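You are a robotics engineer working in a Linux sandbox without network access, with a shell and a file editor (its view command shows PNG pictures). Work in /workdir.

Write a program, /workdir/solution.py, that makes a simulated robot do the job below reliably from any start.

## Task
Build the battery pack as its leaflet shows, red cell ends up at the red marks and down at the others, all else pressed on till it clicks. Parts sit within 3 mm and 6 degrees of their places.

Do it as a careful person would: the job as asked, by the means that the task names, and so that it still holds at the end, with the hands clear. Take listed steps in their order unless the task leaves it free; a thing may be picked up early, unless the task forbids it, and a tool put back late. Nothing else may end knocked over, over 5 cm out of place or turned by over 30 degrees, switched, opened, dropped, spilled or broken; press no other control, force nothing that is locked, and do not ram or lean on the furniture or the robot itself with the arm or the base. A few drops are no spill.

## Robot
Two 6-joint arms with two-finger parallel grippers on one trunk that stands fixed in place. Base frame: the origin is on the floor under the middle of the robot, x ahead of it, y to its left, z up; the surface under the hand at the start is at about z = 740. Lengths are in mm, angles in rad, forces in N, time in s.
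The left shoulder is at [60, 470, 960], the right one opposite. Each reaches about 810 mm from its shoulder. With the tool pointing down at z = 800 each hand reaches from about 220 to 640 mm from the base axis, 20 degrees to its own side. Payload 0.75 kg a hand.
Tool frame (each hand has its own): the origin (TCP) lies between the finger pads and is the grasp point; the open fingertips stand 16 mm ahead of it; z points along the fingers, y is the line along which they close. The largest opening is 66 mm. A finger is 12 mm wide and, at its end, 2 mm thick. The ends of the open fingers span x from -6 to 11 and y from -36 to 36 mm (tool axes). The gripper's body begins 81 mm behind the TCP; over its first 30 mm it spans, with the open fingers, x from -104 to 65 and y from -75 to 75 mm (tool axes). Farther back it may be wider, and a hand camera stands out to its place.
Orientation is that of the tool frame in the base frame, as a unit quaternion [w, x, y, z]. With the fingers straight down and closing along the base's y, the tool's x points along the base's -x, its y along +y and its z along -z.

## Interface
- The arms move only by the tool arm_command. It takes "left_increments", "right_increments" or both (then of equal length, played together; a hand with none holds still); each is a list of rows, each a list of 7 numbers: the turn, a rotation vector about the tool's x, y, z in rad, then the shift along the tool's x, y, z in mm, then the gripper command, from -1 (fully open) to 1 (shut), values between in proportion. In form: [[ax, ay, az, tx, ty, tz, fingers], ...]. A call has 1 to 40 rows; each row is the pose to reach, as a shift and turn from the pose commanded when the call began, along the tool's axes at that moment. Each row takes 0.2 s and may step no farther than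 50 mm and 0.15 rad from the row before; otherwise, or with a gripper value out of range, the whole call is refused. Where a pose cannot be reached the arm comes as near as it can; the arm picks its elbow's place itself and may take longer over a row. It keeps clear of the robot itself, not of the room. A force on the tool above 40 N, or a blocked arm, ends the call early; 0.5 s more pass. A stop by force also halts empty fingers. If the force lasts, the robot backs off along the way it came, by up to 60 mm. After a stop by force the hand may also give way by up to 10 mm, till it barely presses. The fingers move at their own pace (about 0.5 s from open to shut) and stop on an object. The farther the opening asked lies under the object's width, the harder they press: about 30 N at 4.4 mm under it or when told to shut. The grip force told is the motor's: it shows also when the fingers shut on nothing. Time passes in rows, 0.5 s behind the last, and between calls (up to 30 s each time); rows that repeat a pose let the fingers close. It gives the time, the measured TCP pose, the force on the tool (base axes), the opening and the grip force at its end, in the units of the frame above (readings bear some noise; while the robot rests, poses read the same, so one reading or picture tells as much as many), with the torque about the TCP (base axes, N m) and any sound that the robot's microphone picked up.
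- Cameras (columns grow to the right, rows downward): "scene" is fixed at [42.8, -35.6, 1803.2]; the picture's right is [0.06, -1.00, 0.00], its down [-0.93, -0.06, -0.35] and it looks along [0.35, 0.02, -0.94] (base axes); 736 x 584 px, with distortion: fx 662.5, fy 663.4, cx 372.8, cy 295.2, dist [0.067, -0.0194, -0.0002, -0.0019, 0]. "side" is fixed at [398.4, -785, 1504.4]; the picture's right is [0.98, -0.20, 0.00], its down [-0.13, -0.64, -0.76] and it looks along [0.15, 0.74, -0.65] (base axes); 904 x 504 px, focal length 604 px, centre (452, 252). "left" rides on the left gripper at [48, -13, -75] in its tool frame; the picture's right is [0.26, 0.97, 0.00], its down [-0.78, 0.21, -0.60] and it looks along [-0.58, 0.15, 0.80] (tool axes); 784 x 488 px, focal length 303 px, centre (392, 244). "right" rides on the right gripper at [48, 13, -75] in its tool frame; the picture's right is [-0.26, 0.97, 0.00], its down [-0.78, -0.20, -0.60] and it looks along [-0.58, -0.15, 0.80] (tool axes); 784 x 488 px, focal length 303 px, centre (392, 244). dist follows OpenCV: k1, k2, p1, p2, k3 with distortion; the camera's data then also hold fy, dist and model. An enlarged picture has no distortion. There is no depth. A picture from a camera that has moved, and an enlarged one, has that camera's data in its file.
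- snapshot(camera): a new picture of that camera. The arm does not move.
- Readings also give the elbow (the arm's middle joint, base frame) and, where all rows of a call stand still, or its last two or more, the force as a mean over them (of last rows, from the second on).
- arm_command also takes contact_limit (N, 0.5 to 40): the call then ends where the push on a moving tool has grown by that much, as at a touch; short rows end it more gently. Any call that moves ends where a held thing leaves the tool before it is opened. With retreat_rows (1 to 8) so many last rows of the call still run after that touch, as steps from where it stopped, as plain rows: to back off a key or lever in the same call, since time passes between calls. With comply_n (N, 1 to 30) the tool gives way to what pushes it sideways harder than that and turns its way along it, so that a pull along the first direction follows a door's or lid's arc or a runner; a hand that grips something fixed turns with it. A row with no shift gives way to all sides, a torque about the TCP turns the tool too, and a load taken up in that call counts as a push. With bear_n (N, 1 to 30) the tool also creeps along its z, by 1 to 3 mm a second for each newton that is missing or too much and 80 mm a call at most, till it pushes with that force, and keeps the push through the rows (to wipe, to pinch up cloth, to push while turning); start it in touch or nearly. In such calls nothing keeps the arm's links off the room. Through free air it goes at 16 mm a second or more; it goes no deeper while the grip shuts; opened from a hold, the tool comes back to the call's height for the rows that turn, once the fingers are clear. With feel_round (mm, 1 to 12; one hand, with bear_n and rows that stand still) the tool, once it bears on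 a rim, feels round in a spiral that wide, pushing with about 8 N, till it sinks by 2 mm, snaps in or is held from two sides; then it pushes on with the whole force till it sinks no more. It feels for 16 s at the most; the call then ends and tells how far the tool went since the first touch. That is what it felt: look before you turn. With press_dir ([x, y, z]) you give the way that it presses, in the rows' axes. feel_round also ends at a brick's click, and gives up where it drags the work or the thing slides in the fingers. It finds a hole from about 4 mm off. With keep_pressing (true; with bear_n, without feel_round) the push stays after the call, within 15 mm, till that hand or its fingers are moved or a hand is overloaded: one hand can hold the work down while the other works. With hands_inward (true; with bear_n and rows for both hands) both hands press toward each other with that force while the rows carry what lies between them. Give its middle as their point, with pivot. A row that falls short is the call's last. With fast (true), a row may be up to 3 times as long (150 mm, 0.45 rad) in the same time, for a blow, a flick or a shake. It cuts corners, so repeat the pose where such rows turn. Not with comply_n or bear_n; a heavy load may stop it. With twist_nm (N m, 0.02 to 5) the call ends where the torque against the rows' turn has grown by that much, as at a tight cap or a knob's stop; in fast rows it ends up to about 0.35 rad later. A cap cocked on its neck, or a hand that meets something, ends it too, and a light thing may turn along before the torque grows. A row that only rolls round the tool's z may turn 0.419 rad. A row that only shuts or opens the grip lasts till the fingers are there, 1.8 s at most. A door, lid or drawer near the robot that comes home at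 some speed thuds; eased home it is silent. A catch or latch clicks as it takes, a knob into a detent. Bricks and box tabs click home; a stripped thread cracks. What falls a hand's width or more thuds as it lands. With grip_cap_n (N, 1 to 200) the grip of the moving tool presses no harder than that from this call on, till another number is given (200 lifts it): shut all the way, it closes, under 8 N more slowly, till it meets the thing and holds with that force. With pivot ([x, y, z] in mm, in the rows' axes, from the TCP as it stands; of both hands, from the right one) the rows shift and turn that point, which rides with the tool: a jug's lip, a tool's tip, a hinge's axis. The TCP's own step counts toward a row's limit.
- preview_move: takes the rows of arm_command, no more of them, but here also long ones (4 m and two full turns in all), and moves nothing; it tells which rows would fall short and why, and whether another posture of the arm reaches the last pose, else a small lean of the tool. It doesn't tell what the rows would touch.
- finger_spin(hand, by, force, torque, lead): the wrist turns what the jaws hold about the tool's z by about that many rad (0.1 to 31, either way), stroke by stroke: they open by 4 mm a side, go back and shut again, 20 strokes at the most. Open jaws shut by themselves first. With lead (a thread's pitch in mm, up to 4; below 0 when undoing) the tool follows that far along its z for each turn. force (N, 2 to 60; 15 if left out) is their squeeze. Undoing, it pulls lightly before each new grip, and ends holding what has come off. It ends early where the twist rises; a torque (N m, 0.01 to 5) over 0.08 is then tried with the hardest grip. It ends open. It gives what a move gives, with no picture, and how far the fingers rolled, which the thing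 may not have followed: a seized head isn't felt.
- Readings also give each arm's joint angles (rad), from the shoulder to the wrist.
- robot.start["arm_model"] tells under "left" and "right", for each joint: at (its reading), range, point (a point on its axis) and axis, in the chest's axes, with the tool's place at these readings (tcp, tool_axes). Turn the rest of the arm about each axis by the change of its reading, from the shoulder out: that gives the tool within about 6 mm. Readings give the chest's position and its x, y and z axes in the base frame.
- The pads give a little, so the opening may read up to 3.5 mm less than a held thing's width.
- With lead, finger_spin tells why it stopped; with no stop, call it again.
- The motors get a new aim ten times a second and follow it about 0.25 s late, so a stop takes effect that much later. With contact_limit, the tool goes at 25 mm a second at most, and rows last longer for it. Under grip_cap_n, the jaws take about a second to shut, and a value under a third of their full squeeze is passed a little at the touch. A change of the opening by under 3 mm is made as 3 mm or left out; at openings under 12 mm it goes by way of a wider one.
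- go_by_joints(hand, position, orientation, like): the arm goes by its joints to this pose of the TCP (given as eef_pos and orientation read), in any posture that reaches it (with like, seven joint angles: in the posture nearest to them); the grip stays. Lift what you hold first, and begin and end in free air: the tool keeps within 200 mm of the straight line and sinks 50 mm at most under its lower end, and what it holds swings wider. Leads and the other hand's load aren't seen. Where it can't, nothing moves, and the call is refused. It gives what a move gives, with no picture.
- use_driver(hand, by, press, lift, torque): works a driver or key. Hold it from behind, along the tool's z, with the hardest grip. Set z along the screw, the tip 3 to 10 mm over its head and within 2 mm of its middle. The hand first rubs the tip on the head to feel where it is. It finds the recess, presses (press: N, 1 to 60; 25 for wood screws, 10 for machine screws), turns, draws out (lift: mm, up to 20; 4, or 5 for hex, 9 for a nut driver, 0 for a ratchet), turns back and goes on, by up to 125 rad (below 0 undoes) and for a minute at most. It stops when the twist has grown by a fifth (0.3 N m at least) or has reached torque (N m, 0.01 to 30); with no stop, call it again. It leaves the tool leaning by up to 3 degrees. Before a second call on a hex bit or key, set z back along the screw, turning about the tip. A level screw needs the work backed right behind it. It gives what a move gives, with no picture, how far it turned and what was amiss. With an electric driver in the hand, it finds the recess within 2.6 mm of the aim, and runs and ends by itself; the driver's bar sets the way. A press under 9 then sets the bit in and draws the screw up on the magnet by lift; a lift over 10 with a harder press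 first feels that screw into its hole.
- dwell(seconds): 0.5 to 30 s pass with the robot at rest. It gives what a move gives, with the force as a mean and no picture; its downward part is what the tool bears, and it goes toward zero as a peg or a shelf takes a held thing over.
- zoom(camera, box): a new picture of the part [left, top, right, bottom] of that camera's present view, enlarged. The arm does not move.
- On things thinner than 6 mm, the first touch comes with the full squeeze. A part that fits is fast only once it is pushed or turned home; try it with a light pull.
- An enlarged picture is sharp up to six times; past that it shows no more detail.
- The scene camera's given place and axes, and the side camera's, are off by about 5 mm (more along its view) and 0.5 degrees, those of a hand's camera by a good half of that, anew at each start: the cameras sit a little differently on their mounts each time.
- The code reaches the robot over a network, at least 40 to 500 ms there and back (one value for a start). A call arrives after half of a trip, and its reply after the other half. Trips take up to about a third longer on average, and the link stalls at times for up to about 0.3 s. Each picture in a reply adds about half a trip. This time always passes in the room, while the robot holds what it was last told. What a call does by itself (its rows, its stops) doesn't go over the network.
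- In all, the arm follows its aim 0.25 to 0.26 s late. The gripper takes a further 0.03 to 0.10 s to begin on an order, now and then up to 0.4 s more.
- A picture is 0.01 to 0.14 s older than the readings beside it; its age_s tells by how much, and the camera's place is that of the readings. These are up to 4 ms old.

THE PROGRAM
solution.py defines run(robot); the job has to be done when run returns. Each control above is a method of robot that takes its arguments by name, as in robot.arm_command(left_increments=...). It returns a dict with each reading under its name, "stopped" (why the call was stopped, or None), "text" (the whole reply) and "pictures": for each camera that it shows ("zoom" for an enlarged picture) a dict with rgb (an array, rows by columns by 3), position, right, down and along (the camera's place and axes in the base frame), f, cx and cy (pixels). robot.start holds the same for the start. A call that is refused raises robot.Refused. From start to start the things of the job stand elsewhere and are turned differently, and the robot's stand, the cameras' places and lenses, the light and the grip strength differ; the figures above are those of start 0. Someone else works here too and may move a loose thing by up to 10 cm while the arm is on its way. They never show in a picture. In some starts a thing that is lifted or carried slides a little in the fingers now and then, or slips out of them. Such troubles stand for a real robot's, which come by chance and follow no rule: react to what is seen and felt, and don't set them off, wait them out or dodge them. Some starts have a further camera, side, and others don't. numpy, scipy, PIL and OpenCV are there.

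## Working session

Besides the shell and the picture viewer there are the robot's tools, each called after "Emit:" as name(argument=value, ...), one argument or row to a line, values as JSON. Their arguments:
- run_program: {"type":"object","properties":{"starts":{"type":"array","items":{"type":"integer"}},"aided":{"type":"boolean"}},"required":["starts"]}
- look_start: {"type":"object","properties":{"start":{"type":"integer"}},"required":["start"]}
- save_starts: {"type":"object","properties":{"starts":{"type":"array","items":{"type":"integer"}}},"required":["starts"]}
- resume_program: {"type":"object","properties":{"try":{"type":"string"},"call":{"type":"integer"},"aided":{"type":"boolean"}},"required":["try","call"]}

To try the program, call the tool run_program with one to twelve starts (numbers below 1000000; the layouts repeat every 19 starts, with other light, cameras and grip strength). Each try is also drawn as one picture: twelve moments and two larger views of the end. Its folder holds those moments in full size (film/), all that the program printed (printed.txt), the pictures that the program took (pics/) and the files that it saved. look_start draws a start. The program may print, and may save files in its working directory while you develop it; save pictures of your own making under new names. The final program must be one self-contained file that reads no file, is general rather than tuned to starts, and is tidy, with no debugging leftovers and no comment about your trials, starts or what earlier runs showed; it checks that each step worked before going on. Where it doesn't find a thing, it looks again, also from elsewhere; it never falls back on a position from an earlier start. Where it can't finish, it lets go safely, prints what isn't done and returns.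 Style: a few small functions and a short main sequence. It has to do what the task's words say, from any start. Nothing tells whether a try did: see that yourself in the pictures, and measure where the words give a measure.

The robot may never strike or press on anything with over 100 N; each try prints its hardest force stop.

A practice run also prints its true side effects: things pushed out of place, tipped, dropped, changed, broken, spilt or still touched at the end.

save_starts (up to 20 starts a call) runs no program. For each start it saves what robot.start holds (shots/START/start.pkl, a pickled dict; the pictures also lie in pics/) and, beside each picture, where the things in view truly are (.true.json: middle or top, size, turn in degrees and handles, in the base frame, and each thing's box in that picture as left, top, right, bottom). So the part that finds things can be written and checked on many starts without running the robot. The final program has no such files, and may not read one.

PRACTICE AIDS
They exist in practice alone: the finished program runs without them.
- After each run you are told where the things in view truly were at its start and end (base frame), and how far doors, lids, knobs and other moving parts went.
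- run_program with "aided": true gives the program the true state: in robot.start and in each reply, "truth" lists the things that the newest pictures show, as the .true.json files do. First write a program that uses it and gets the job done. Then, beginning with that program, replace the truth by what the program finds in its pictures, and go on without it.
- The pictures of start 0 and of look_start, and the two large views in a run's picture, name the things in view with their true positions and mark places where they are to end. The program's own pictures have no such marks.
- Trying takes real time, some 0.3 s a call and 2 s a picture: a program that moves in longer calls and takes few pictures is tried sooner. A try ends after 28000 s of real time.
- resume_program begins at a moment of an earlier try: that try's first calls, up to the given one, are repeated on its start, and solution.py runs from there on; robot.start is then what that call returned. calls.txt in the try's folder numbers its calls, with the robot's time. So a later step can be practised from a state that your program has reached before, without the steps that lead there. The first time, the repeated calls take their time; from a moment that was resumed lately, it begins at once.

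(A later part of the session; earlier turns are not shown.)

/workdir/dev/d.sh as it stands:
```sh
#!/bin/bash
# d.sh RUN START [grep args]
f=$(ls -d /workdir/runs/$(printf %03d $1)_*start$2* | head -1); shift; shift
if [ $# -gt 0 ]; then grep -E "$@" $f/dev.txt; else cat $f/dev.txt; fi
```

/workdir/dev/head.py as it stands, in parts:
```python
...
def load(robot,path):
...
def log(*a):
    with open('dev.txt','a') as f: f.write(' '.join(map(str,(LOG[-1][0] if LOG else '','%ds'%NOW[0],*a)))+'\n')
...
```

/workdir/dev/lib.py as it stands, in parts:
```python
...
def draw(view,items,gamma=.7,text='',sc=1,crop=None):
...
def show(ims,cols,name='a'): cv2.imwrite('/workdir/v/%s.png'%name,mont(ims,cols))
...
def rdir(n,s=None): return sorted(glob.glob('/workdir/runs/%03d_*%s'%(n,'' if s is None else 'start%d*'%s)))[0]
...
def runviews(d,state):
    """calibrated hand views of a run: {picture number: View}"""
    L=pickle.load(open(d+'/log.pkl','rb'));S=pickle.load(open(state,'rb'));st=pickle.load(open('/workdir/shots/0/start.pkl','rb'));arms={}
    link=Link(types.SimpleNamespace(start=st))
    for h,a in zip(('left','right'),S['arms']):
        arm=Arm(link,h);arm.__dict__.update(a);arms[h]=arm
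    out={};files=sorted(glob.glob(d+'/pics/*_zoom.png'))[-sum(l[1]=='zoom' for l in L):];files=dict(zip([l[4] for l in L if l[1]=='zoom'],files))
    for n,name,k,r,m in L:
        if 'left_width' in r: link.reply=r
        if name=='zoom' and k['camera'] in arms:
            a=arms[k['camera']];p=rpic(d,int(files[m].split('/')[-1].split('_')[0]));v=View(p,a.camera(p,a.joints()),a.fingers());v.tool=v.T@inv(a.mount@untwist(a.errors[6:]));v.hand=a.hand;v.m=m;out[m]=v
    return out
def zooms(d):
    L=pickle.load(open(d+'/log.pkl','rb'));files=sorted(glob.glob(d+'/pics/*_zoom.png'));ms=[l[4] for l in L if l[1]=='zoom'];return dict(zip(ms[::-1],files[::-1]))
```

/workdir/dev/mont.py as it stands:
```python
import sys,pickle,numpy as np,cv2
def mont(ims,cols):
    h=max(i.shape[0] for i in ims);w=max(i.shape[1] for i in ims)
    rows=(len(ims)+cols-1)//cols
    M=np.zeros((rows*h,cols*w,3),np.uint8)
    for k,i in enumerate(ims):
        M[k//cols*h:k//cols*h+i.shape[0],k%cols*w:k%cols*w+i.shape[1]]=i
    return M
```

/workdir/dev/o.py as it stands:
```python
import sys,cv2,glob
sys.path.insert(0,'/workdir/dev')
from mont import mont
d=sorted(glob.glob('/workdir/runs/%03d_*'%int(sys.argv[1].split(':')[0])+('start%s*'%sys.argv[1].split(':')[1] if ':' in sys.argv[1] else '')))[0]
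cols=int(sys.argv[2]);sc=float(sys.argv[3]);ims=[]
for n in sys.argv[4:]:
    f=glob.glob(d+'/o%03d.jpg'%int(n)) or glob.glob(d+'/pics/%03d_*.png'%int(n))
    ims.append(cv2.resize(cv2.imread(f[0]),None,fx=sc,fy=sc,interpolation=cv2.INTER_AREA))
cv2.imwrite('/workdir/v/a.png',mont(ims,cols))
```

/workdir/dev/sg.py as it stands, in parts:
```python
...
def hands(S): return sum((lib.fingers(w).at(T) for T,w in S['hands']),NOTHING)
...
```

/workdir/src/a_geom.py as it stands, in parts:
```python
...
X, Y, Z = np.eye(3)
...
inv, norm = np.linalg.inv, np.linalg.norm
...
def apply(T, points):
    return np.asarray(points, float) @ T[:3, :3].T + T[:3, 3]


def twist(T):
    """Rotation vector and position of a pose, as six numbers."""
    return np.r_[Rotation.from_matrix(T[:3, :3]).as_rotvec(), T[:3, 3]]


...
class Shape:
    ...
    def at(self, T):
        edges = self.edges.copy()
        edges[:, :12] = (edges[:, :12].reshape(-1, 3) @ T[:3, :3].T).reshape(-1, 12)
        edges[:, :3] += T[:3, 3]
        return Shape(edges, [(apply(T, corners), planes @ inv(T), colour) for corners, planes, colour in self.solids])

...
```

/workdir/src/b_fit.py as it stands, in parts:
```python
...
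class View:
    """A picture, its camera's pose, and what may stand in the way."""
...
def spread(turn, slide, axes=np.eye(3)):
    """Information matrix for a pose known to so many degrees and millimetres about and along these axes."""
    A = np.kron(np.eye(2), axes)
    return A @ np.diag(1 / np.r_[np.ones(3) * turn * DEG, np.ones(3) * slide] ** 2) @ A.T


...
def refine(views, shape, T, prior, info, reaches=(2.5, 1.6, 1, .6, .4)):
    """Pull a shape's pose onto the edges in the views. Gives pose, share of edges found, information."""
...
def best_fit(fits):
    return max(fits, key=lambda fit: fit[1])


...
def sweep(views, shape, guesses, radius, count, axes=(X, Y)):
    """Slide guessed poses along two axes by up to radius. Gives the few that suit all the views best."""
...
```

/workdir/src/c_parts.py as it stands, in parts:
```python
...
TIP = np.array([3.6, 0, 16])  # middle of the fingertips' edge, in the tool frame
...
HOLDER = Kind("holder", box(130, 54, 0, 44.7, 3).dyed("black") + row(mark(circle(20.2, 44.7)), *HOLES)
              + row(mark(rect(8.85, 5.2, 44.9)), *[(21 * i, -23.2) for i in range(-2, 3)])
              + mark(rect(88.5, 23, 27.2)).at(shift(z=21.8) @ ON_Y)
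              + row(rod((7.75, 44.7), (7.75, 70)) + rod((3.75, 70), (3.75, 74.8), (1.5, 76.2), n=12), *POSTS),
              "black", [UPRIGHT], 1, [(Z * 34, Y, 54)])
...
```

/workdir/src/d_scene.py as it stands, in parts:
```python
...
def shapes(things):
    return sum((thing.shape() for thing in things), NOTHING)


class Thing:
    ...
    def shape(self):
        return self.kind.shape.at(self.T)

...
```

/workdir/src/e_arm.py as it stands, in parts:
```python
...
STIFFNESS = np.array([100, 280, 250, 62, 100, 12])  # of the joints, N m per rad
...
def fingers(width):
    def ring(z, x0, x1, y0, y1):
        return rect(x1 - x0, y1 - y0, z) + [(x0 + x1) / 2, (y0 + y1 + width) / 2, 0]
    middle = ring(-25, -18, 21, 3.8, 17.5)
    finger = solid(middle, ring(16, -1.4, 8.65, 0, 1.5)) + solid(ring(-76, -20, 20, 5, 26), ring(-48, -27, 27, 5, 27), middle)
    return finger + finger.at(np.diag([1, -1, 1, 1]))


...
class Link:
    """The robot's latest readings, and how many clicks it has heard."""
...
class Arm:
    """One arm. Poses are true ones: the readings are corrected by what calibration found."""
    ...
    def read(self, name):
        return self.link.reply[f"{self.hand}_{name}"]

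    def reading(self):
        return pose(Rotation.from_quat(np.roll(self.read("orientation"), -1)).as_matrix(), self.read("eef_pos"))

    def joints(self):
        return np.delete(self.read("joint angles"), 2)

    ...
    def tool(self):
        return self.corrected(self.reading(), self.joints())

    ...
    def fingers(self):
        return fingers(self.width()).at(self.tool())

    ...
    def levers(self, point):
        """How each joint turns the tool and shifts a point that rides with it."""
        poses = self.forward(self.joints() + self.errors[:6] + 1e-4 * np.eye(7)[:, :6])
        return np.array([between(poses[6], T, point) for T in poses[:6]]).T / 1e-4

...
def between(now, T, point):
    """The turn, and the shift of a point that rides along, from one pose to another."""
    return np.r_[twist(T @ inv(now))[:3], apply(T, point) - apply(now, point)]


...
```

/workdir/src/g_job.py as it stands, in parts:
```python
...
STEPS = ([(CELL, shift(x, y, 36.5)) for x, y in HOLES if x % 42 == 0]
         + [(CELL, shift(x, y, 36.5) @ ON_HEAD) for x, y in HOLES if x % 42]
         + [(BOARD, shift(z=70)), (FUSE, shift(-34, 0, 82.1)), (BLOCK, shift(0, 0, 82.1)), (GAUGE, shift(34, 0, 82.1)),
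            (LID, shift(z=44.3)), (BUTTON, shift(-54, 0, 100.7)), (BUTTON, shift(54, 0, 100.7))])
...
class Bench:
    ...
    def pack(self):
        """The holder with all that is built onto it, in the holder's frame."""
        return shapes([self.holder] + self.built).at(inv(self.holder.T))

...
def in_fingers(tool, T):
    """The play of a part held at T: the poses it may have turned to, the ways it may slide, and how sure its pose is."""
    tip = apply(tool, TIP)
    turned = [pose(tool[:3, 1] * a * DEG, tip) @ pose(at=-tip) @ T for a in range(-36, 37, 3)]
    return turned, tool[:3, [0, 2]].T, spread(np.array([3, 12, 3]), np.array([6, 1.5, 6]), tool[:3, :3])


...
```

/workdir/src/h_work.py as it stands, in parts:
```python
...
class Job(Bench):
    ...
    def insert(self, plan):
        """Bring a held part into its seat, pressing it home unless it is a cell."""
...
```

View /workdir/v/a.png

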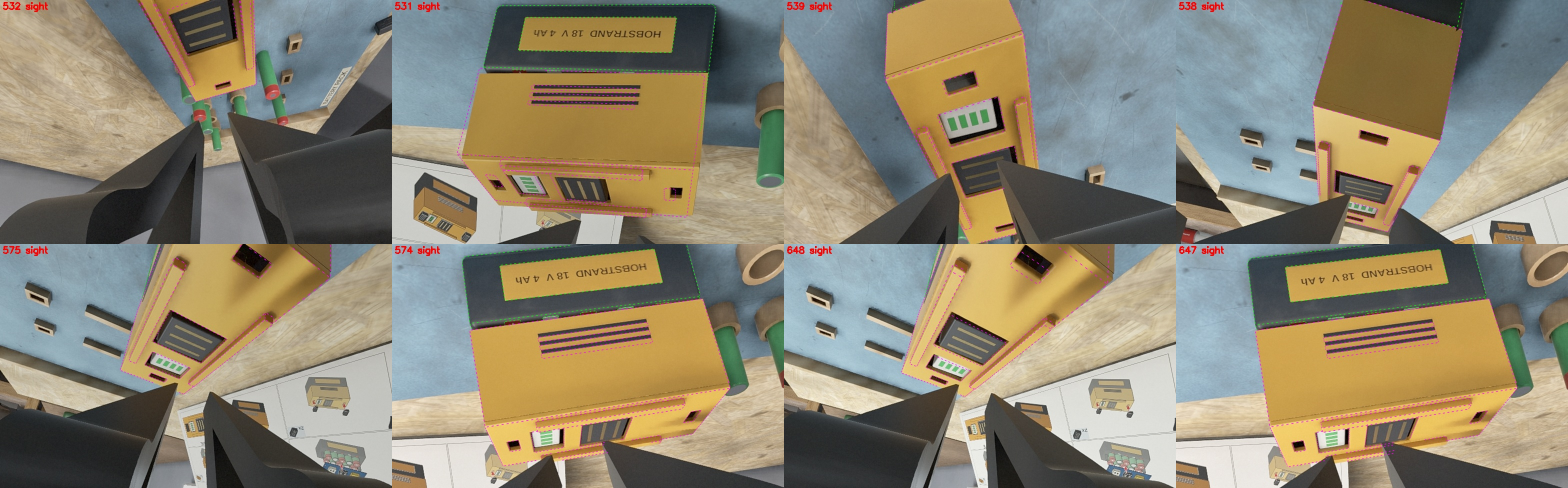

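```bash
cd /workdir/dev; python o.py 28:56 2 .9 531 548 532 547; python - <<'E'
import pickle,glob,numpy as np
L=pickle.load(open('/workdir/runs/028_start56/log.pkl','rb'))
for l in L:
    if 527<=l[0]<=545 and 't' in l[3]: print(l[0],l[1],l[3]['t'],l[3]['right_eef_pos'],l[3]['right_ft_force'],l[3]['right_moment'],l[3]['right_width'],l[3]['left_eef_pos'])
E
```

```text
527 arm_command 553.5 [523.8, -77.3, 875.5] [-3.7, -1.1, 2.8] [0.02, 0.0, 0.18] 22.9 [410.4, -18.8, 951.3]
530 arm_command 555.8 [523.6, -77.8, 872.2] [-6.7, -2.6, 3.1] [0.2, 0.04, 0.12] 22.9 [410.5, -18.8, 951.2]
531 arm_command 556.6 [523.7, -78.2, 867.3] [-7.2, -3.7, 2.7] [0.06, 0.0, 0.21] 22.9 [410.5, -18.9, 951.2]
532 arm_command 557.4 [525.0, -77.8, 868.7] [-4.7, -2.9, 2.4] [-0.08, -0.03, 0.05] 22.9 [410.6, -18.9, 951.2]
533 arm_command 558.2 [524.9, -77.6, 869.3] [-6.8, -3.1, 3.5] [-0.19, -0.07, -0.09] 22.9 [410.6, -18.9, 951.1]
534 arm_command 559.1 [525.1, -77.6, 869.4] [-1.9, -1.7, 2.3] [0.18, 0.01, 0.15] 22.9 [410.6, -18.9, 951.1]
535 arm_command 559.9 [524.1, -77.7, 867.4] [-8.8, -4.0, 2.9] [0.13, 0.02, 0.06] 22.9 [410.4, -18.8, 950.9]
536 arm_command 560.7 [524.1, -77.6, 867.4] [-6.1, -3.7, 2.9] [-0.03, 0.0, 0.13] 22.9 [410.4, -18.8, 950.9]
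537 arm_command 561.5 [525.4, -76.8, 869.0] [-0.4, -0.9, 1.3] [0.01, 0.0, 0.2] 22.9 [410.4, -18.8, 950.9]
538 arm_command 562.4 [524.5, -75.7, 869.2] [-2.1, -1.8, 3.0] [0.06, 0.01, 0.24] 22.9 [410.4, -18.8, 950.8]
539 arm_command 563.2 [524.1, -76.2, 864.4] [-4.0, -1.6, 3.6] [0.21, 0.06, 0.11] 22.9 [410.5, -18.8, 950.8]
540 arm_command 564.0 [524.6, -76.8, 863.4] [-6.7, -4.2, 5.2] [0.03, 0.01, 0.07] 22.9 [410.5, -18.8, 950.7]
541 arm_command 564.8 [524.5, -76.2, 862.6] [-7.4, -2.8, 5.0] [0.02, 0.03, 0.05] 22.9 [410.5, -18.8, 950.7]
542 arm_command 565.6 [523.6, -76.1, 857.9] [-6.5, -2.6, 2.9] [0.11, 0.06, 0.09] 22.9 [410.6, -18.8, 950.6]
543 arm_command 566.5 [523.4, -76.3, 855.7] [-8.7, -4.6, 3.0] [0.1, 0.06, 0.15] 22.9 [410.6, -18.8, 950.6]Traceback (most recent call last):
  File "/workdir/dev/o.py", line 8, in <module>
    ims.append(cv2.resize(cv2.imread(f[0]),None,fx=sc,fy=sc,interpolation=cv2.INTER_AREA))
                                     ~^^^
IndexError: list index out of range
```

View /workdir/v/a.png

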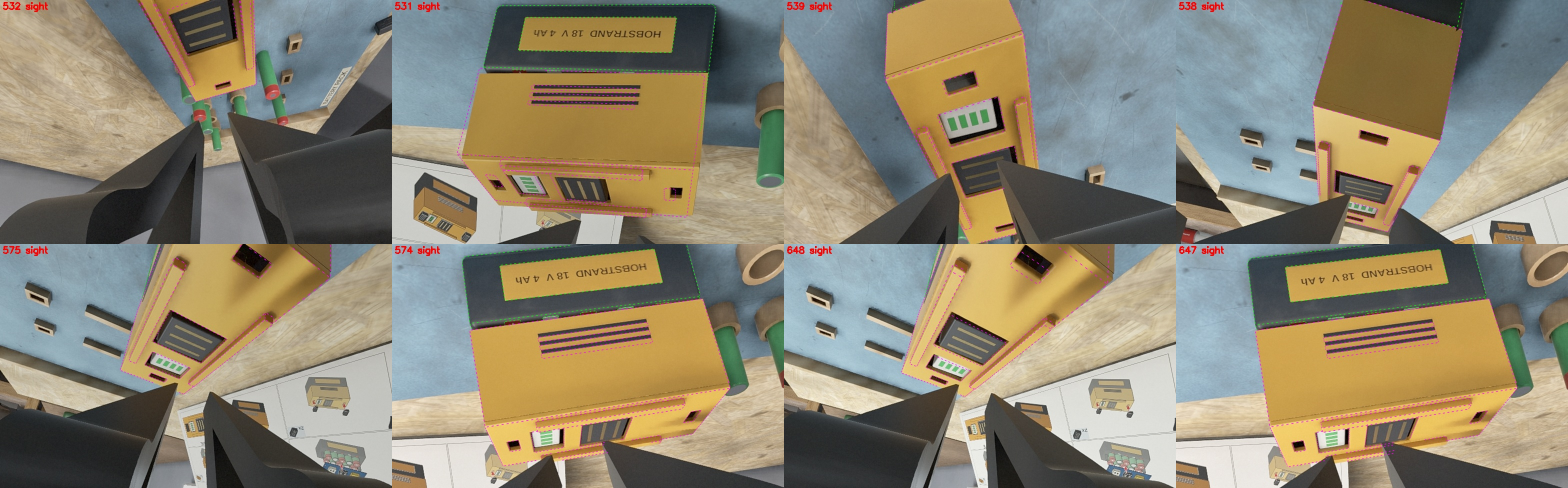

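```bash
cd /workdir/dev; cat > o.py <<'E'
import sys,cv2,glob,pickle
sys.path.insert(0,'/workdir/dev')
from mont import mont
d=sorted(glob.glob('/workdir/runs/%03d_*'%int(sys.argv[1].split(':')[0])+('start%s*'%sys.argv[1].split(':')[1] if ':' in sys.argv[1] else '')))[0]
cols=int(sys.argv[2]);sc=float(sys.argv[3]);ims=[]
L=pickle.load(open(d+'/log.pkl','rb'));files=sorted(glob.glob(d+'/pics/*_zoom.png'),key=lambda f:int(f.split('/')[-1].split('_')[0]));Z=dict(zip([l[4] for l in L if l[1]=='zoom'][::-1],files[::-1]))
for n in sys.argv[4:]:
    f=(n[-1]!='r' and glob.glob(d+'/o%03d.jpg'%int(n))) or [Z[int(n.rstrip('r'))]]
    im=cv2.imread(f[0])
    if f[0].endswith('png'): im=(255*(im/255)**.7).astype('uint8');cv2.putText(im,n,(5,18),0,.6,(0,0,255),2)
    ims.append(cv2.resize(im,None,fx=sc,fy=sc,interpolation=cv2.INTER_AREA))
cv2.imwrite('/workdir/v/a.png',mont(ims,cols))
E
sed -i "s|files=sorted(glob.glob(d+'/pics/\*_zoom.png'))|files=sorted(glob.glob(d+'/pics/*_zoom.png'),key=lambda f:int(f.split('/')[-1].split('_')[0]))|g" lib.py; python o.py 28:56 2 .8 531r 548 532r 547
```

```text
(no output)
```

View /workdir/v/a.png

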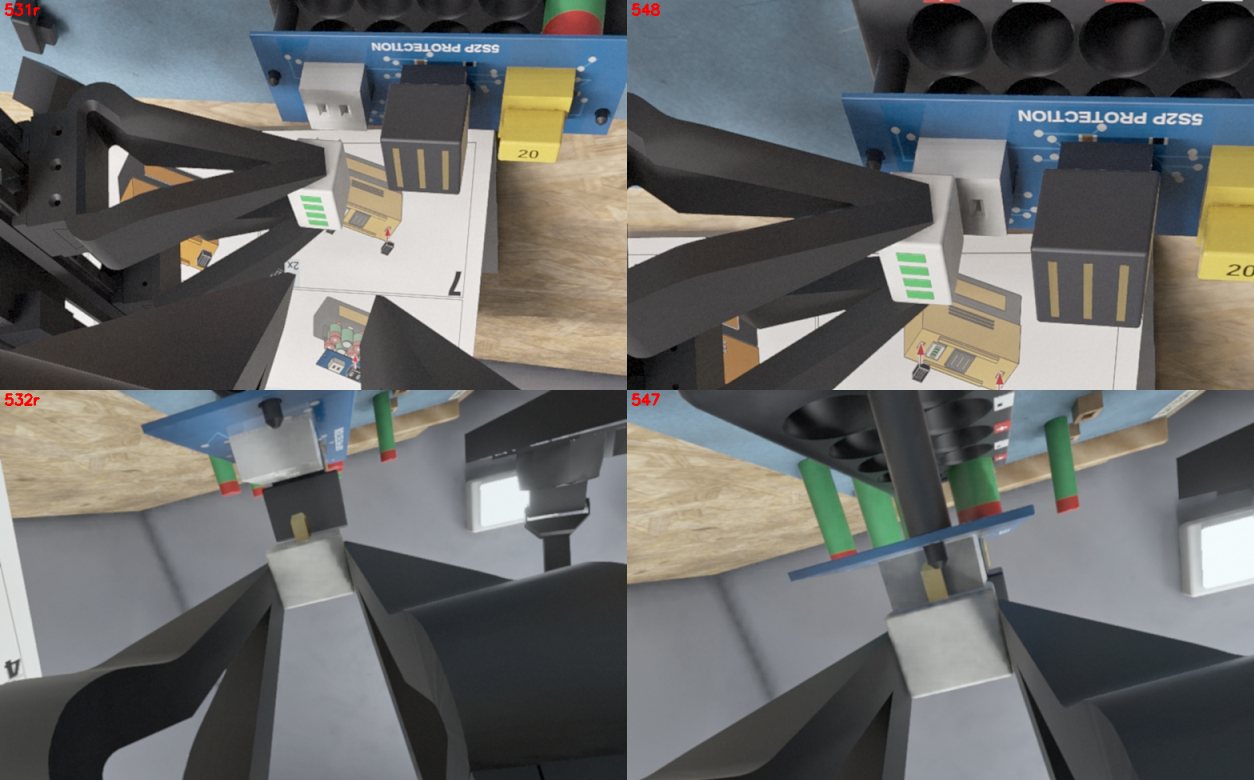

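```bash
cd /workdir/dev; bash d.sh 28 56 -v "locate|^[0-9]+ [0-9]+s    lower|refused" | cut -c1-215 | sed -n '12,32p'; python o.py 28:56 4 .5 $(bash d.sh 28 56 "sight" | awk '$1>270 && $1<390' | sed 's/.*\[\(.*\)\]$/\1/' | tr -d ',' | head -4 | tr '\n' ' ')
```

```text
208 231s    press 12 None [517.2 -40.6 845.6] [517.3 -40.5 845.5] [517.1 -40.6 844.2] [517.  -40.4 844.4]
214 237s   sight q0.67 part [-0.1 -0.1  0.   2.1  1.4  0.4] pack [-0.2 -0.3  0.1  2.5  1.1  0.3] [214, 213]
214 237s   inspect 0.2 deg 0.3 mm [-0.2  0.  -0.1] [-0.2 -0.2  0.1]
214 237s BUILT 2 board
235 262s TAKEN fuse right final 5.2 w 19.0 17.6 lean38 head84 camup tiltY0 [ 368. -133.  756.] -> lean52 head1 camdn tiltY0 [513.   6. 833.] tip [ 0.  -0.2  6.3]
242 270s   sight q0.38 part [-1.3 -4.4 -1.3  4.4  0.1 -1.3] pack [-0.4  0.3 -0.4 -1.2  0.2  0.2] [242, 241]
247 275s   sight q0.51 part [ 0.1 -2.   1.5  6.3 -0.3 -1.5] pack [ 0.3 -0.   0.3  1.5  0.5 -1.1] [247, 243, 246]
268 290s    heard  snap
273 292s    press 15 None [503.5  -2.6 853.8] [503.4  -2.7 853.3] [503.1  -2.6 852.2] [501.4  -2.7 848. ] [501.   -2.5 848. ]
279 297s   sight q0.58 part [-0.8 -7.4 -1.3 -1.8  1.6  1.1] pack [ 0.1  0.1 -0.4 -1.4  2.1  0.2] [279, 278]
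279 297s   inspect 7.6 deg 1.2 mm [ 7.5 -1.  -0.9] [ 0.4 -0.5  0.8]
308 324s    press 16 None [511.9  15.9 861.5] [511.9  16.  861.3] [511.8  16.1 860.6] [511.6  16.2 860.6] [511.7  16.4 860.4] [511.4  16.6 860.4] [511.4  17.1 860.6] [510.8  16.9 861.2]
311 328s   PUSHED left lean29 head-75 camup tiltY0
315 331s   sight q0.48 part [-0.2 -6.4  0.4 -3.1 -0.6  3.8] pack [ 0.  -0.4  0.4  0.7 -0.1  1.3] [315, 314]
315 331s   inspect 6.0 deg 4.1 mm [ 6.  -0.3 -0. ] [ 0.4 -2.9  2.5]
343 357s    press 16 None [509.7  10.5 864.5] [509.8  10.5 864.2] [509.7  10.7 864.1] [509.7  10.8 864. ] [510.   11.  863.8] [510.   11.1 863.7] [510.   11.1 863.6] [508.3  11.2 864.9]
346 361s   PUSHED left lean29 head-76 camdn tiltY-0
350 365s   sight q0.61 part [ 0.3 -6.9  0.3 -1.4  0.8  0.4] pack [ 0.1  0.3 -0.  -1.   0.8 -0.4] [350, 349]
350 365s   inspect 7.3 deg 1.0 mm [7.3 0.1 0.4] [-0.1 -0.4  0.7]
379 391s    press 16 None [511.9  17.  861.1] [511.8  17.4 860.9] [511.7  17.5 860.8] [511.7  17.7 860.8] [511.6  17.7 860.7] [511.6  17.8 860.5] [511.7  18.1 860.3] [511.2  18.2 861. ]
382 395s   PUSHED left lean30 head-75 camup tiltY0
```

View /workdir/v/a.png

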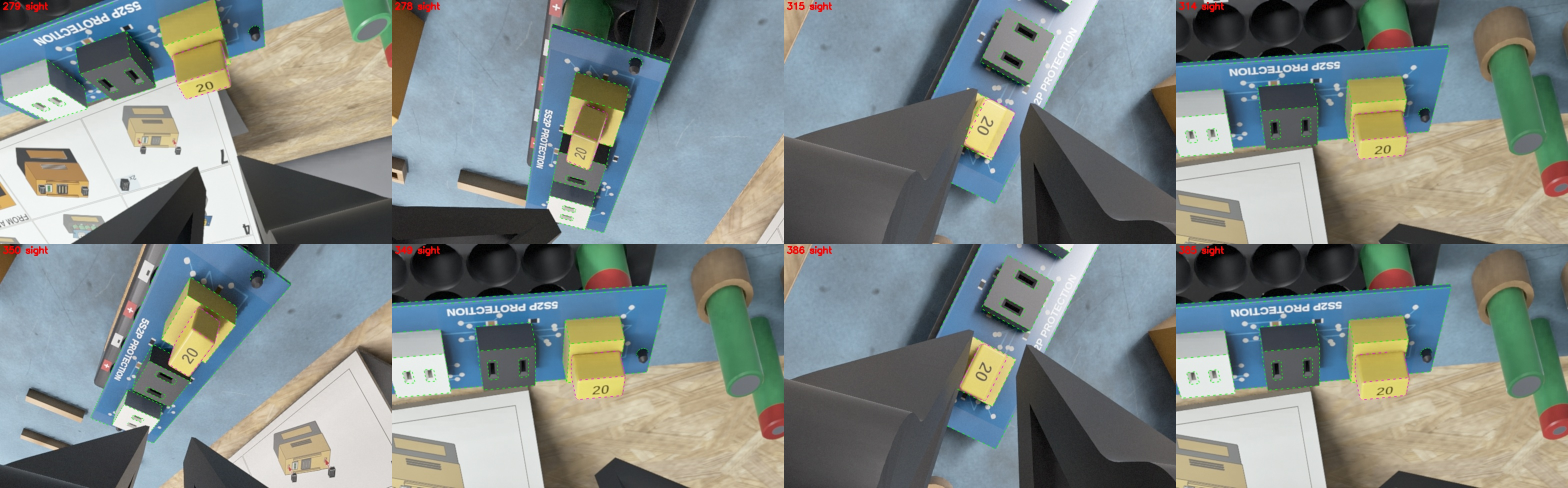

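```bash
cd /workdir/dev; cat > r9.py <<'E'
from sg import *
np.set_printoptions(precision=1)
run=int(sys.argv[1]);SEQ=STEPS[:1]+STEPS[10:];ims=[]
for arg in sys.argv[2:]:
    s,m0=map(int,arg.split(':'));d=rdir(run,s);Zs=zooms(d);st=pickle.load(open(sorted(glob.glob(d+'/state*.pkl'))[0],'rb'));prev=None
    for f in sorted(glob.glob(d+'/press*.pkl'),key=lambda f:int(f.split('press')[1][:-4])):
        P=pickle.load(open(f,'rb'));m=P['views'][0][0]
        if m<m0: continue
        if m>m0 and P['tag']=='start': break
        vs=[]
        for mm,T in P['views']:
            p=json.load(open(Zs[mm][:-4]+'.json'));p['rgb']=cv2.imread(Zs[mm])[:,:,::-1].copy();v=View(p,T,hands(P));v.m=mm;vs.append(v)
        kind,seat=SEQ[P['n']];tool=P['hands'][P['hand']=='right'][0]
        H=P['holder'] if prev is None else prev['H'];pack=HOLDER.shape+shapes(Thing(k,S) for k,S in SEQ[:P['n']])
        part=tool@inv(P['grip']) if prev is None else None
        for v in vs: v.screen=hands(P)+kind.shape.at(tool@inv(P['grip']))
        H=refine(vs[1:],pack,H,H,spread(np.array([.2,.2,1]),np.array([2,2,.3])))[0]
        G0=(np.eye(4) if prev is None else prev['fix'])@H
        G1,q1,_=best_fit(refine(vs[:1],pack,G,G0,spread(1.5,3)) for G in [G0]+sweep(vs[:1],pack,[G0],5,2,vs[0].T[:3,:2].T))
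        fix=G1@inv(H);vs[0].T=inv(fix)@vs[0].T;true=inv(fix)@tool
        for v in vs: v.screen=lib.fingers(P['hands'][P['hand']=='right'][1]).at(true)+pack.at(H)
        T0=true@inv(P['grip'] if prev is None else prev['grip'])
        g,ax,info=in_fingers(true,T0)
        T,q,_=best_fit(refine(vs,kind.shape,G,T0,info) for G in [T0]+sweep(vs,kind.shape,g[8:-8],3,2,ax))
        if prev is None: first=(tool,true)
        k=[57,57,57,1,1,1]
        print(s,m,'F',np.round(P['F']),P['clicks'],'read',between(first[0],tool,TIP)*k,'true',between(first[1],true,TIP)*k,'part',between(H@seat if (T[:3,0]@(H@seat)[:3,0])>0 else H@seat@kind.turns[1],T,(0,0,0))*k,'slip %.1f'%(twist(inv(P['grip'])@inv(T)@true)[1]*57),'q%.2f %.2f'%(q1,q))
        prev=dict(H=H,fix=fix,grip=inv(T)@true)
        ims+=[draw(v,[(kind.shape,T),(pack,H)],sc=.8,text=str(v.m),crop=(T[:3,3],100)) for v in vs]
    print()
show(ims[:32],8)
E
python r9.py 28 56:257 35:240 50:263 50:329
```

```text
56 257 F [-1. -0.  7.] 1 read [0. 0. 0. 0. 0. 0.] true [-0.  0.  0.  0.  0.  0.] part [ 0.7 -0.2  0.6  0.1 -0.   7. ] slip -0.3 q0.68 0.76
56 260 F [ 0.  4. 11.] 1 read [ 0.1 -0.1  0.2  0.7  0.1 -0.8] true [ 0.2 -0.1  0.2  0.5  0.4 -0.6] part [ 0.5 -0.1  0.7  0.2 -0.1  6.2] slip -0.5 q0.68 0.79
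56 263 F [ 2.  5. 13.] 1 read [ 0.4 -0.2 -0.2  0.6  0.1 -1.3] true [ 0.6 -0.3 -0.2  0.3  0.5 -0.6] part [ 0.3 -0.2  0.6  0.1 -0.1  5.7] slip -0.6 q0.67 0.79
56 266 F [ 1. -0. 16.] 1 read [ 0.  -0.2  0.   0.3  0.1 -2.4] true [ 0.2 -0.3  0.  -0.1  0.8 -1.9] part [ 0.5 -0.5  0.6 -0.1 -0.1  4.6] slip -0.2 q0.67 0.82
56 269 F [ 0. -1. 18.] 2 read [ 0.1  0.3  0.1 -1.5  0.1 -6.7] true [ 0.3  0.3  0.1 -1.7  0.9 -5.8] part [ 1.  -8.2  0.4 -0.3 -0.5  0.8] slip 8.1 q0.64 0.75
56 272 F [-2. -5.  4.] 2 read [-0.1  0.3 -0.  -1.9  0.2 -6.7] true [ 0.1  0.3 -0.1 -1.8  0.9 -5.7] part [ 0.6 -8.1  0.2 -0.4 -0.6  0.6] slip 7.9 q0.65 0.76

35 240 F [-2. -1.  6.] 1 read [-0. -0. -0.  0.  0.  0.] true [-0.  0. -0.  0.  0.  0.] part [ 3.  -1.5  2.7  0.2 -0.1  6.9] slip -0.3 q0.82 0.85
35 243 F [-0. -0. 10.] 1 read [ 0.1 -0.1  0.2 -0.  -0.1 -0.7] true [ 0.2  0.1  0.2  0.3 -0.2 -0.5] part [ 3.1 -1.3  2.8  0.3 -0.2  6.4] slip -0.1 q0.83 0.83
35 246 F [-3. -5. 14.] 1 read [ 0.1 -0.1 -0.1  0.1 -0.2 -1.2] true [ 0.4  0.2  0.1  0.5 -0.3 -1. ] part [ 2.7 -1.3  2.6  0.4 -0.3  6. ] slip -0.1 q0.82 0.82
35 249 F [-2. -4. 14.] 1 read [ 0.  -0.1 -0.1  0.1 -0.2 -1.8] true [ 0.3  0.3  0.1  0.2 -0.3 -1.6] part [ 2.2 -0.9  2.9  0.1 -0.3  4.2] slip 0.3 q0.82 0.78
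35 252 F [ 1. -2. 17.] 1 read [ 0.1  0.  -0.3 -0.3 -0.1 -3.2] true [ 0.4  0.3 -0.1 -0.2 -0.2 -3.1] part [ 3.4 -1.5  2.3 -0.3 -0.6  5.6] slip -0.4 q0.83 0.82
35 255 F [ 7.  9. 21.] 1 read [ 0.5 -0.1 -0.5 -0.3 -0.4 -4. ] true [ 0.7  0.2 -0.4 -0.1 -0.5 -3.8] part [ 4.5 -2.4  1.7 -1.  -1.5  8.2] slip -1.2 q0.83 0.87
35 258 F [ 6.  6. 21.] 2 read [ 0.4  0.1 -0.4 -0.9 -0.6 -6.1] true [ 0.6  0.4 -0.3 -0.7 -0.7 -6. ] part [ 5.2  0.1  2.  -1.5 -1.8  8.1] slip 1.1 q0.82 0.79
35 261 F [-2. -1.  4.] 2 read [-0.1  0.4 -0.4 -0.9 -0.6 -6.5] true [-0.   0.5 -0.2 -0.8 -0.7 -6.8] part [ 4.5  2.5  2.  -1.4 -1.3  6.6] slip 3.3 q0.83 0.65

50 263 F [-4. -5.  8.] 1 read [-0.  0.  0.  0.  0.  0.] true [-0. -0. -0.  0.  0.  0.] part [ 1.7 -1.4  2.1  0.4 -0.4  6.4] slip -0.3 q0.72 0.83
50 266 F [-6. -8. 12.] 1 read [ 0.  -0.2  0.2  0.4  0.1 -0.1] true [ 0.1 -0.1  0.1  0.3  0.2  0.2] part [ 1.5 -1.5  2.1  0.5 -0.4  6.1] slip -0.3 q0.72 0.84
50 269 F [-1.  1. 16.] 1 read [-0.2 -0.2  0.3  0.5  0.5 -0.3] true [-0.1 -0.   0.3  0.2  0.4  0.1] part [ 1.  -1.4  2.3  0.4 -0.3  5.8] slip -0.2 q0.72 0.83
50 272 F [ 2.  4. 19.] 1 read [ 0.2  0.1  0.3  0.2  0.5 -2.2] true [ 0.2  0.2  0.2 -0.3  0.6 -1.8] part [ 1.3 -1.1  2.2  0.1 -0.3  3.9] slip -0.1 q0.72 0.87
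50 275 F [ 4.  5. 20.] 2 read [ 0.4  0.3  0.4 -0.2  0.6 -6.3] true [ 0.4  0.4  0.2 -1.   0.8 -5.5] part [ 1.5 -2.6  1.8  0.3 -0.1  0.2] slip -1.9 q0.72 0.84
50 278 F [1. 1. 4.] 2 read [-0.   0.3  0.5 -0.5  0.6 -6.2] true [-0.1  0.4  0.3 -1.2  0.9 -5.6] part [ 0.8 -2.7  1.8  0.3 -0.1  0.1] slip -1.9 q0.71 0.83

50 329 F [ 6.  2. 12.] 2 read [ 0. -0.  0.  0.  0.  0.] true [-0. -0.  0.  0.  0.  0.] part [ 0.5 -0.4 -0.1  0.6 -0.1  6.5] slip 0.0 q0.76 0.80
50 332 F [-5. -4.  9.] 2 read [ 0.1 -0.2 -0.1  0.1  0.3 -0.3] true [ 0.  -0.1 -0.   0.4  0.6 -0.1] part [ 0.4 -0.1  0.   0.5 -0.1  6.2] slip -0.1 q0.76 0.79
50 335 F [ 4.  3. 18.] 2 read [-0.1 -0.1  0.1  0.3  0.6 -1. ] true [-0.1 -0.   0.1  0.5  0.8 -0.7] part [ 0.3 -0.5 -0.4  0.4  0.1  5.7] slip -0.0 q0.77 0.71
50 338 F [ 6.  5. 19.] 2 read [-0.  -0.4  0.2 -0.1  0.6 -2.5] true [-0.2 -0.3  0.3 -0.2  0.9 -2.5] part [ 0.3 -0.6  0.2  0.  -0.1  3.8] slip 0.1 q0.80 0.80
50 341 F [ 4.  5. 18.] 3 read [-0.1 -0.2  0.4 -0.7  0.5 -5.4] true [-0.3  0.1  0.6 -1.   0.5 -5.4] part [ 0.1 -0.3  0.2 -0.4 -0.1  1.1] slip 0.0 q0.79 0.78
50 344 F [-8. -5.  2.] 3 read [-0.3  0.1  0.3 -1.2 -0.1 -5.6] true [-0.5  0.3  0.5 -1.5  0.1 -5.4] part [-0.1 -0.1  0.3 -0.2 -0.2  0.8] slip 0.1 q0.78 0.78
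```

View /workdir/v/a.png

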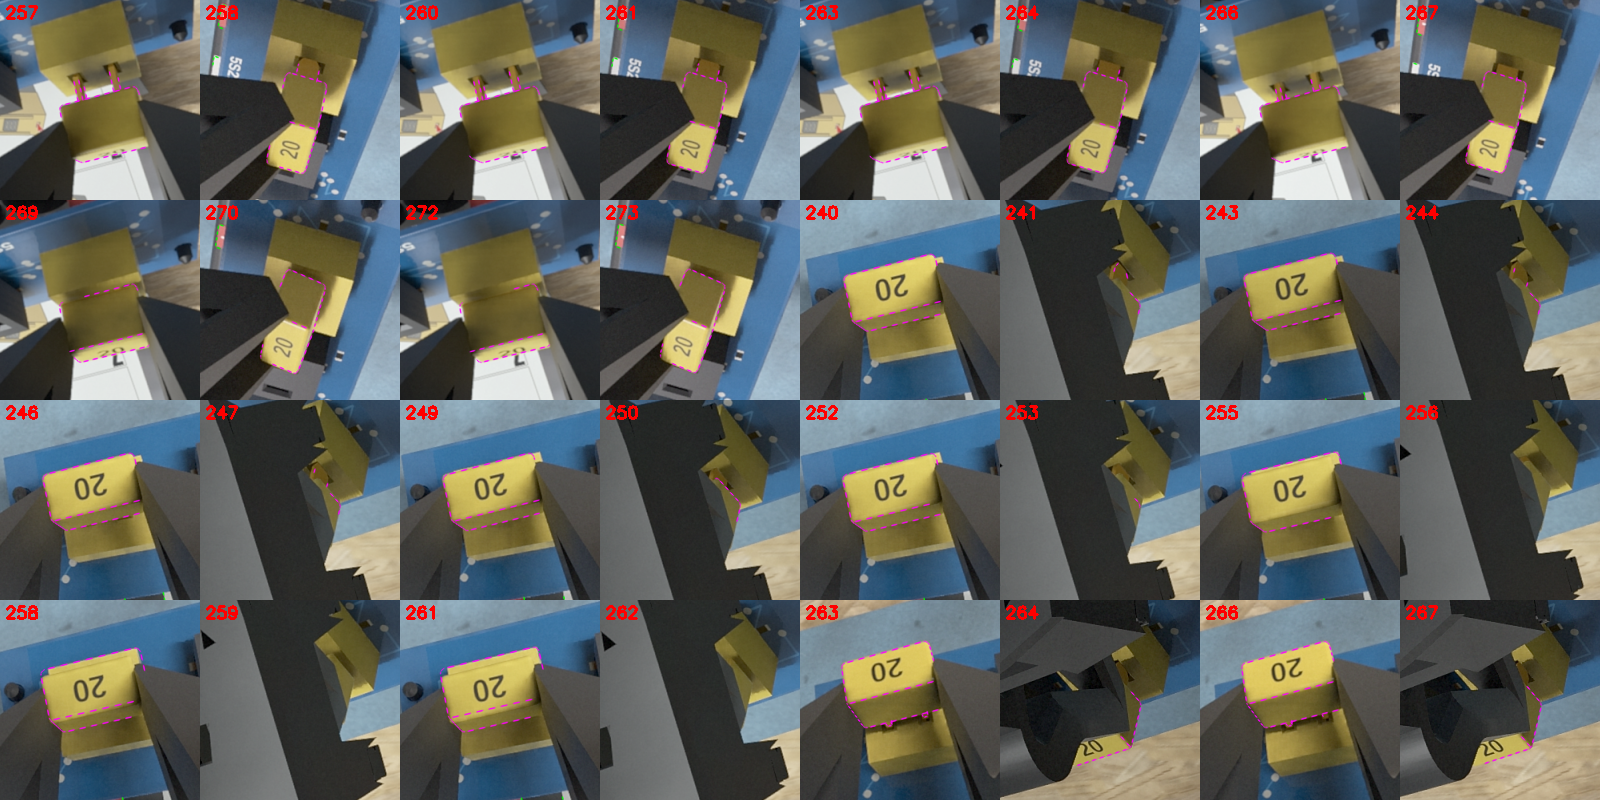

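```bash
cd /workdir/dev; cat > g2.py <<'E'
from lib import *
np.set_printoptions(precision=1)
st=pickle.load(open('/workdir/shots/0/start.pkl','rb'))
for arg in sys.argv[2:]:
    s,a,b=map(int,arg.split(':'));L=pickle.load(open(rdir(int(sys.argv[1]),s)+'/log.pkl','rb'));link=Link(types.SimpleNamespace(start=st));arms={h:Arm(link,h) for h in('left','right')};prev=None
    for n,name,k,r,m in L:
        if 't' not in r: continue
        link.reply=r
        if a<=m<=b and name=='arm_command':
            arm=arms[list(k)[0].split('_')[0]];q=arm.joints();P=apply(arm.reading(),TIP)
            if prev is None:
                J=arm.levers(TIP);fs=-4*J[5]/1000/STIFFNESS
                print('q',q.round(2),'\n vertical/mm',np.linalg.solve(J,[0,0,0,0,0,-1])*1e3,'x/mm',np.linalg.solve(J,[0,0,0,1,0,0])*1e3,'\n force step',fs*1e3,'free',J[3:]@fs,'by joint x',J[3]*fs,'y',J[4]*fs)
            else: print(m,(q-prev[0])*1e3,P-prev[1],arm.read('ft_force'),r.get('heard',''))
            prev=q,P
E
python g2.py 28 56:250:272 50:260:278 50:326:344 50:470:488
```

```text
q [ 1.   0.9  1.  -0.9  0.9  1.5] 
 vertical/mm [ 0.   1.6  0.4 -1.2 -1.2  2. ] x/mm [-1.5  2.2 -4.3  1.4  0.2 -3.2] 
 force step [-0.   9.1  5.8  8.   0.5 -0. ] free [-2.3 -2.1 -8.8] by joint x [ 0.  -0.6 -0.8 -0.9 -0.  -0. ] y [-0.  -0.9 -1.3  0.1 -0.1 -0. ]
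251 [ 0.  2. -2.  0.  0.  0.] [ 0.1  0.1 -0.6] [-6.9, -11.3, 2.6] 
252 [ 0.  1. -2.  0.  2.  0.] [ 0.3  0.1 -0.4] [-7.4, -11.8, 3.9] 
253 [ 0.  0.  0. -4.  0.  3.] [ 0.1 -0.  -0.1] [-4.2, -5.7, 4.4] 
254 [ 0.  2.  0. -5. -5.  5.] [ 0.9  0.8 -0.5] [-2.3, -2.1, 5.2] 
255 [ 0.  2.  0. -5. -6.  6.] [ 0.4  0.6 -0.2] [0.8, 0.2, 5.5] 
256 [ 0.  0.  2. -4. -1.  3.] [ 0.4  0.2 -0.2] [-0.8, -0.4, 7.0] 
259 [ 0.  0.  3. -7. -7.  7.] [ 0.7  0.  -0.8] [0.5, 3.9, 10.6] 
262 [ 0.  2.  2. -3. -2. 11.] [-0.1 -0.1 -0.5] [2.5, 4.8, 13.0] 
265 [ 0.  0.  2.  0.  0. -6.] [-0.3  0.1 -1.1] [0.6, -0.1, 16.5] 
268 [ 0.  3.  7.  3. -5.  6.] [-1.8 -0.1 -4.3] [0.3, -0.9, 17.9] snap
271 [ 2.  2. -7.  2.  7. -4.] [-0.4  0.1 -0. ] [-2.2, -5.2, 3.7] 
q [ 1.1  0.9  1.1 -1.2  0.9 -1.4] 
 vertical/mm [ 0.   1.8 -0.  -1.3 -0.7  2.1] x/mm [-1.6  1.9 -3.8  1.1 -0.6 -2.9] 
 force step [-0.   9.1  5.8  9.2 -1.1  0.1] free [-2.1 -2.2 -9.2] by joint x [ 0.  -0.5 -0.7 -0.8 -0.  -0. ] y [-0.  -0.9 -1.2 -0.3  0.2 -0. ]
261 [ 0.  1.  0. -5.  0.  2.] [ 0.3  0.1 -0.3] [-7.3, -8.6, 8.5] 
262 [ 0.  2.  0. -4. -2.  5.] [ 0.2  0.2 -0.1] [-3.7, -4.8, 8.0] 
265 [ 0.  0.  0. -5. -2.  4.] [ 0.4  0.1 -0.1] [-6.0, -8.4, 12.0] 
268 [ 0.  0.  0.  2. -3. -4.] [ 0.1  0.3 -0.2] [-0.8, 1.0, 15.8] 
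271 [-2.  2.  2.  0. -4.  9.] [-0.3  0.  -2. ] [2.2, 4.1, 18.6] 
274 [ 0.  3.  5.  0. -9.  7.] [-0.3  0.2 -4. ] [3.9, 5.2, 19.8] snap
277 [ 0.  0. -2. -2.  4. -9.] [-0.3 -0.   0.1] [1.3, 0.8, 3.7] 
q [ 0.6  0.9  0.9  0.5  1.1 -1.1] 
 vertical/mm [-0.   1.1  1.3  0.6 -2.1 -1.2] x/mm [-1.1  4.2 -8.  -0.7  3.9  1. ] 
 force step [-0.   9.   5.7 -5.3  1.9 -0. ] free [-1.9 -2.4 -8.2] by joint x [ 0.  -0.8 -1.1  0.5 -0.4  0. ] y [-0.  -0.6 -0.9 -0.8 -0.2 -0. ]
327 [ 0. -2.  2.  0. -1. -1.] [0.2 0.2 0. ] [3.5, 1.5, 7.4] 
328 [ 0.  0.  3.  5. -7. -4.] [-0.1  0.2 -0.2] [5.7, 2.2, 11.9] 
331 [ 0.  0.  2.  0. -2. -2.] [ 0.1  0.3 -0.3] [-4.9, -4.1, 9.4] 
334 [ 0.  3. -5. -2.  3.  2.] [ 0.3  0.3 -0.7] [4.4, 3.1, 17.8] 
337 [  1.  -1.  10.   0. -10.  -9.] [-0.4  0.  -1.5] [6.3, 5.0, 18.6] 
340 [ 0.  3.  0.  2.  2. -3.] [-0.6 -0.1 -2.9] [4.0, 4.6, 18.1] snap
343 [ 0.  2. -3. -2.  5.  5.] [-0.6 -0.6 -0.2] [-7.9, -5.1, 2.5] 
q [ 0.4  0.8  1.4  1.5  1.  -2.1] 
 vertical/mm [ 0.   2.1 -0.3  1.2 -0.1 -2.2] x/mm [-0.9  2.5 -5.3 -2.4  0.8  3.3] 
 force step [-0.   8.4  5.2 -9.1 -4.2 -0. ] free [-2.2 -1.7 -8.4] by joint x [ 0.  -0.8 -1.3 -0.8  0.8  0. ] y [-0.  -0.4 -0.6 -0.5 -0.2 -0. ]
471 [0. 2. 0. 5. 0. 0.] [ 0.5  0.1 -0.5] [-8.7, -5.9, 10.3] 
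472 [-2.  5. -5.  7.  3. -7.] [ 0.9  0.8 -0.1] [-6.4, -5.0, 12.0] 
475 [ 0.  4. -4.  3.  4. -5.] [ 0.3  0.1 -0.1] [-6.5, -5.0, 14.7] 
478 [ 0.  1. -2.  0.  0.  0.] [ 0.1  0.1 -0.1] [-5.0, -2.9, 18.6] 
481 [ 0.  2.  0.  0.  0. -5.] [-0.2  0.1 -0.5] [-2.2, -2.4, 21.6] 
484 [ 2.  7.  0. -1. -6. -2.] [-0.4 -0.1 -5.3] [-2.2, 0.3, 20.6] snap
487 [ 0.  0. -3. -7.  2. 10.] [-0.1  0.1  0.2] [-6.4, -2.4, 5.8] 
```

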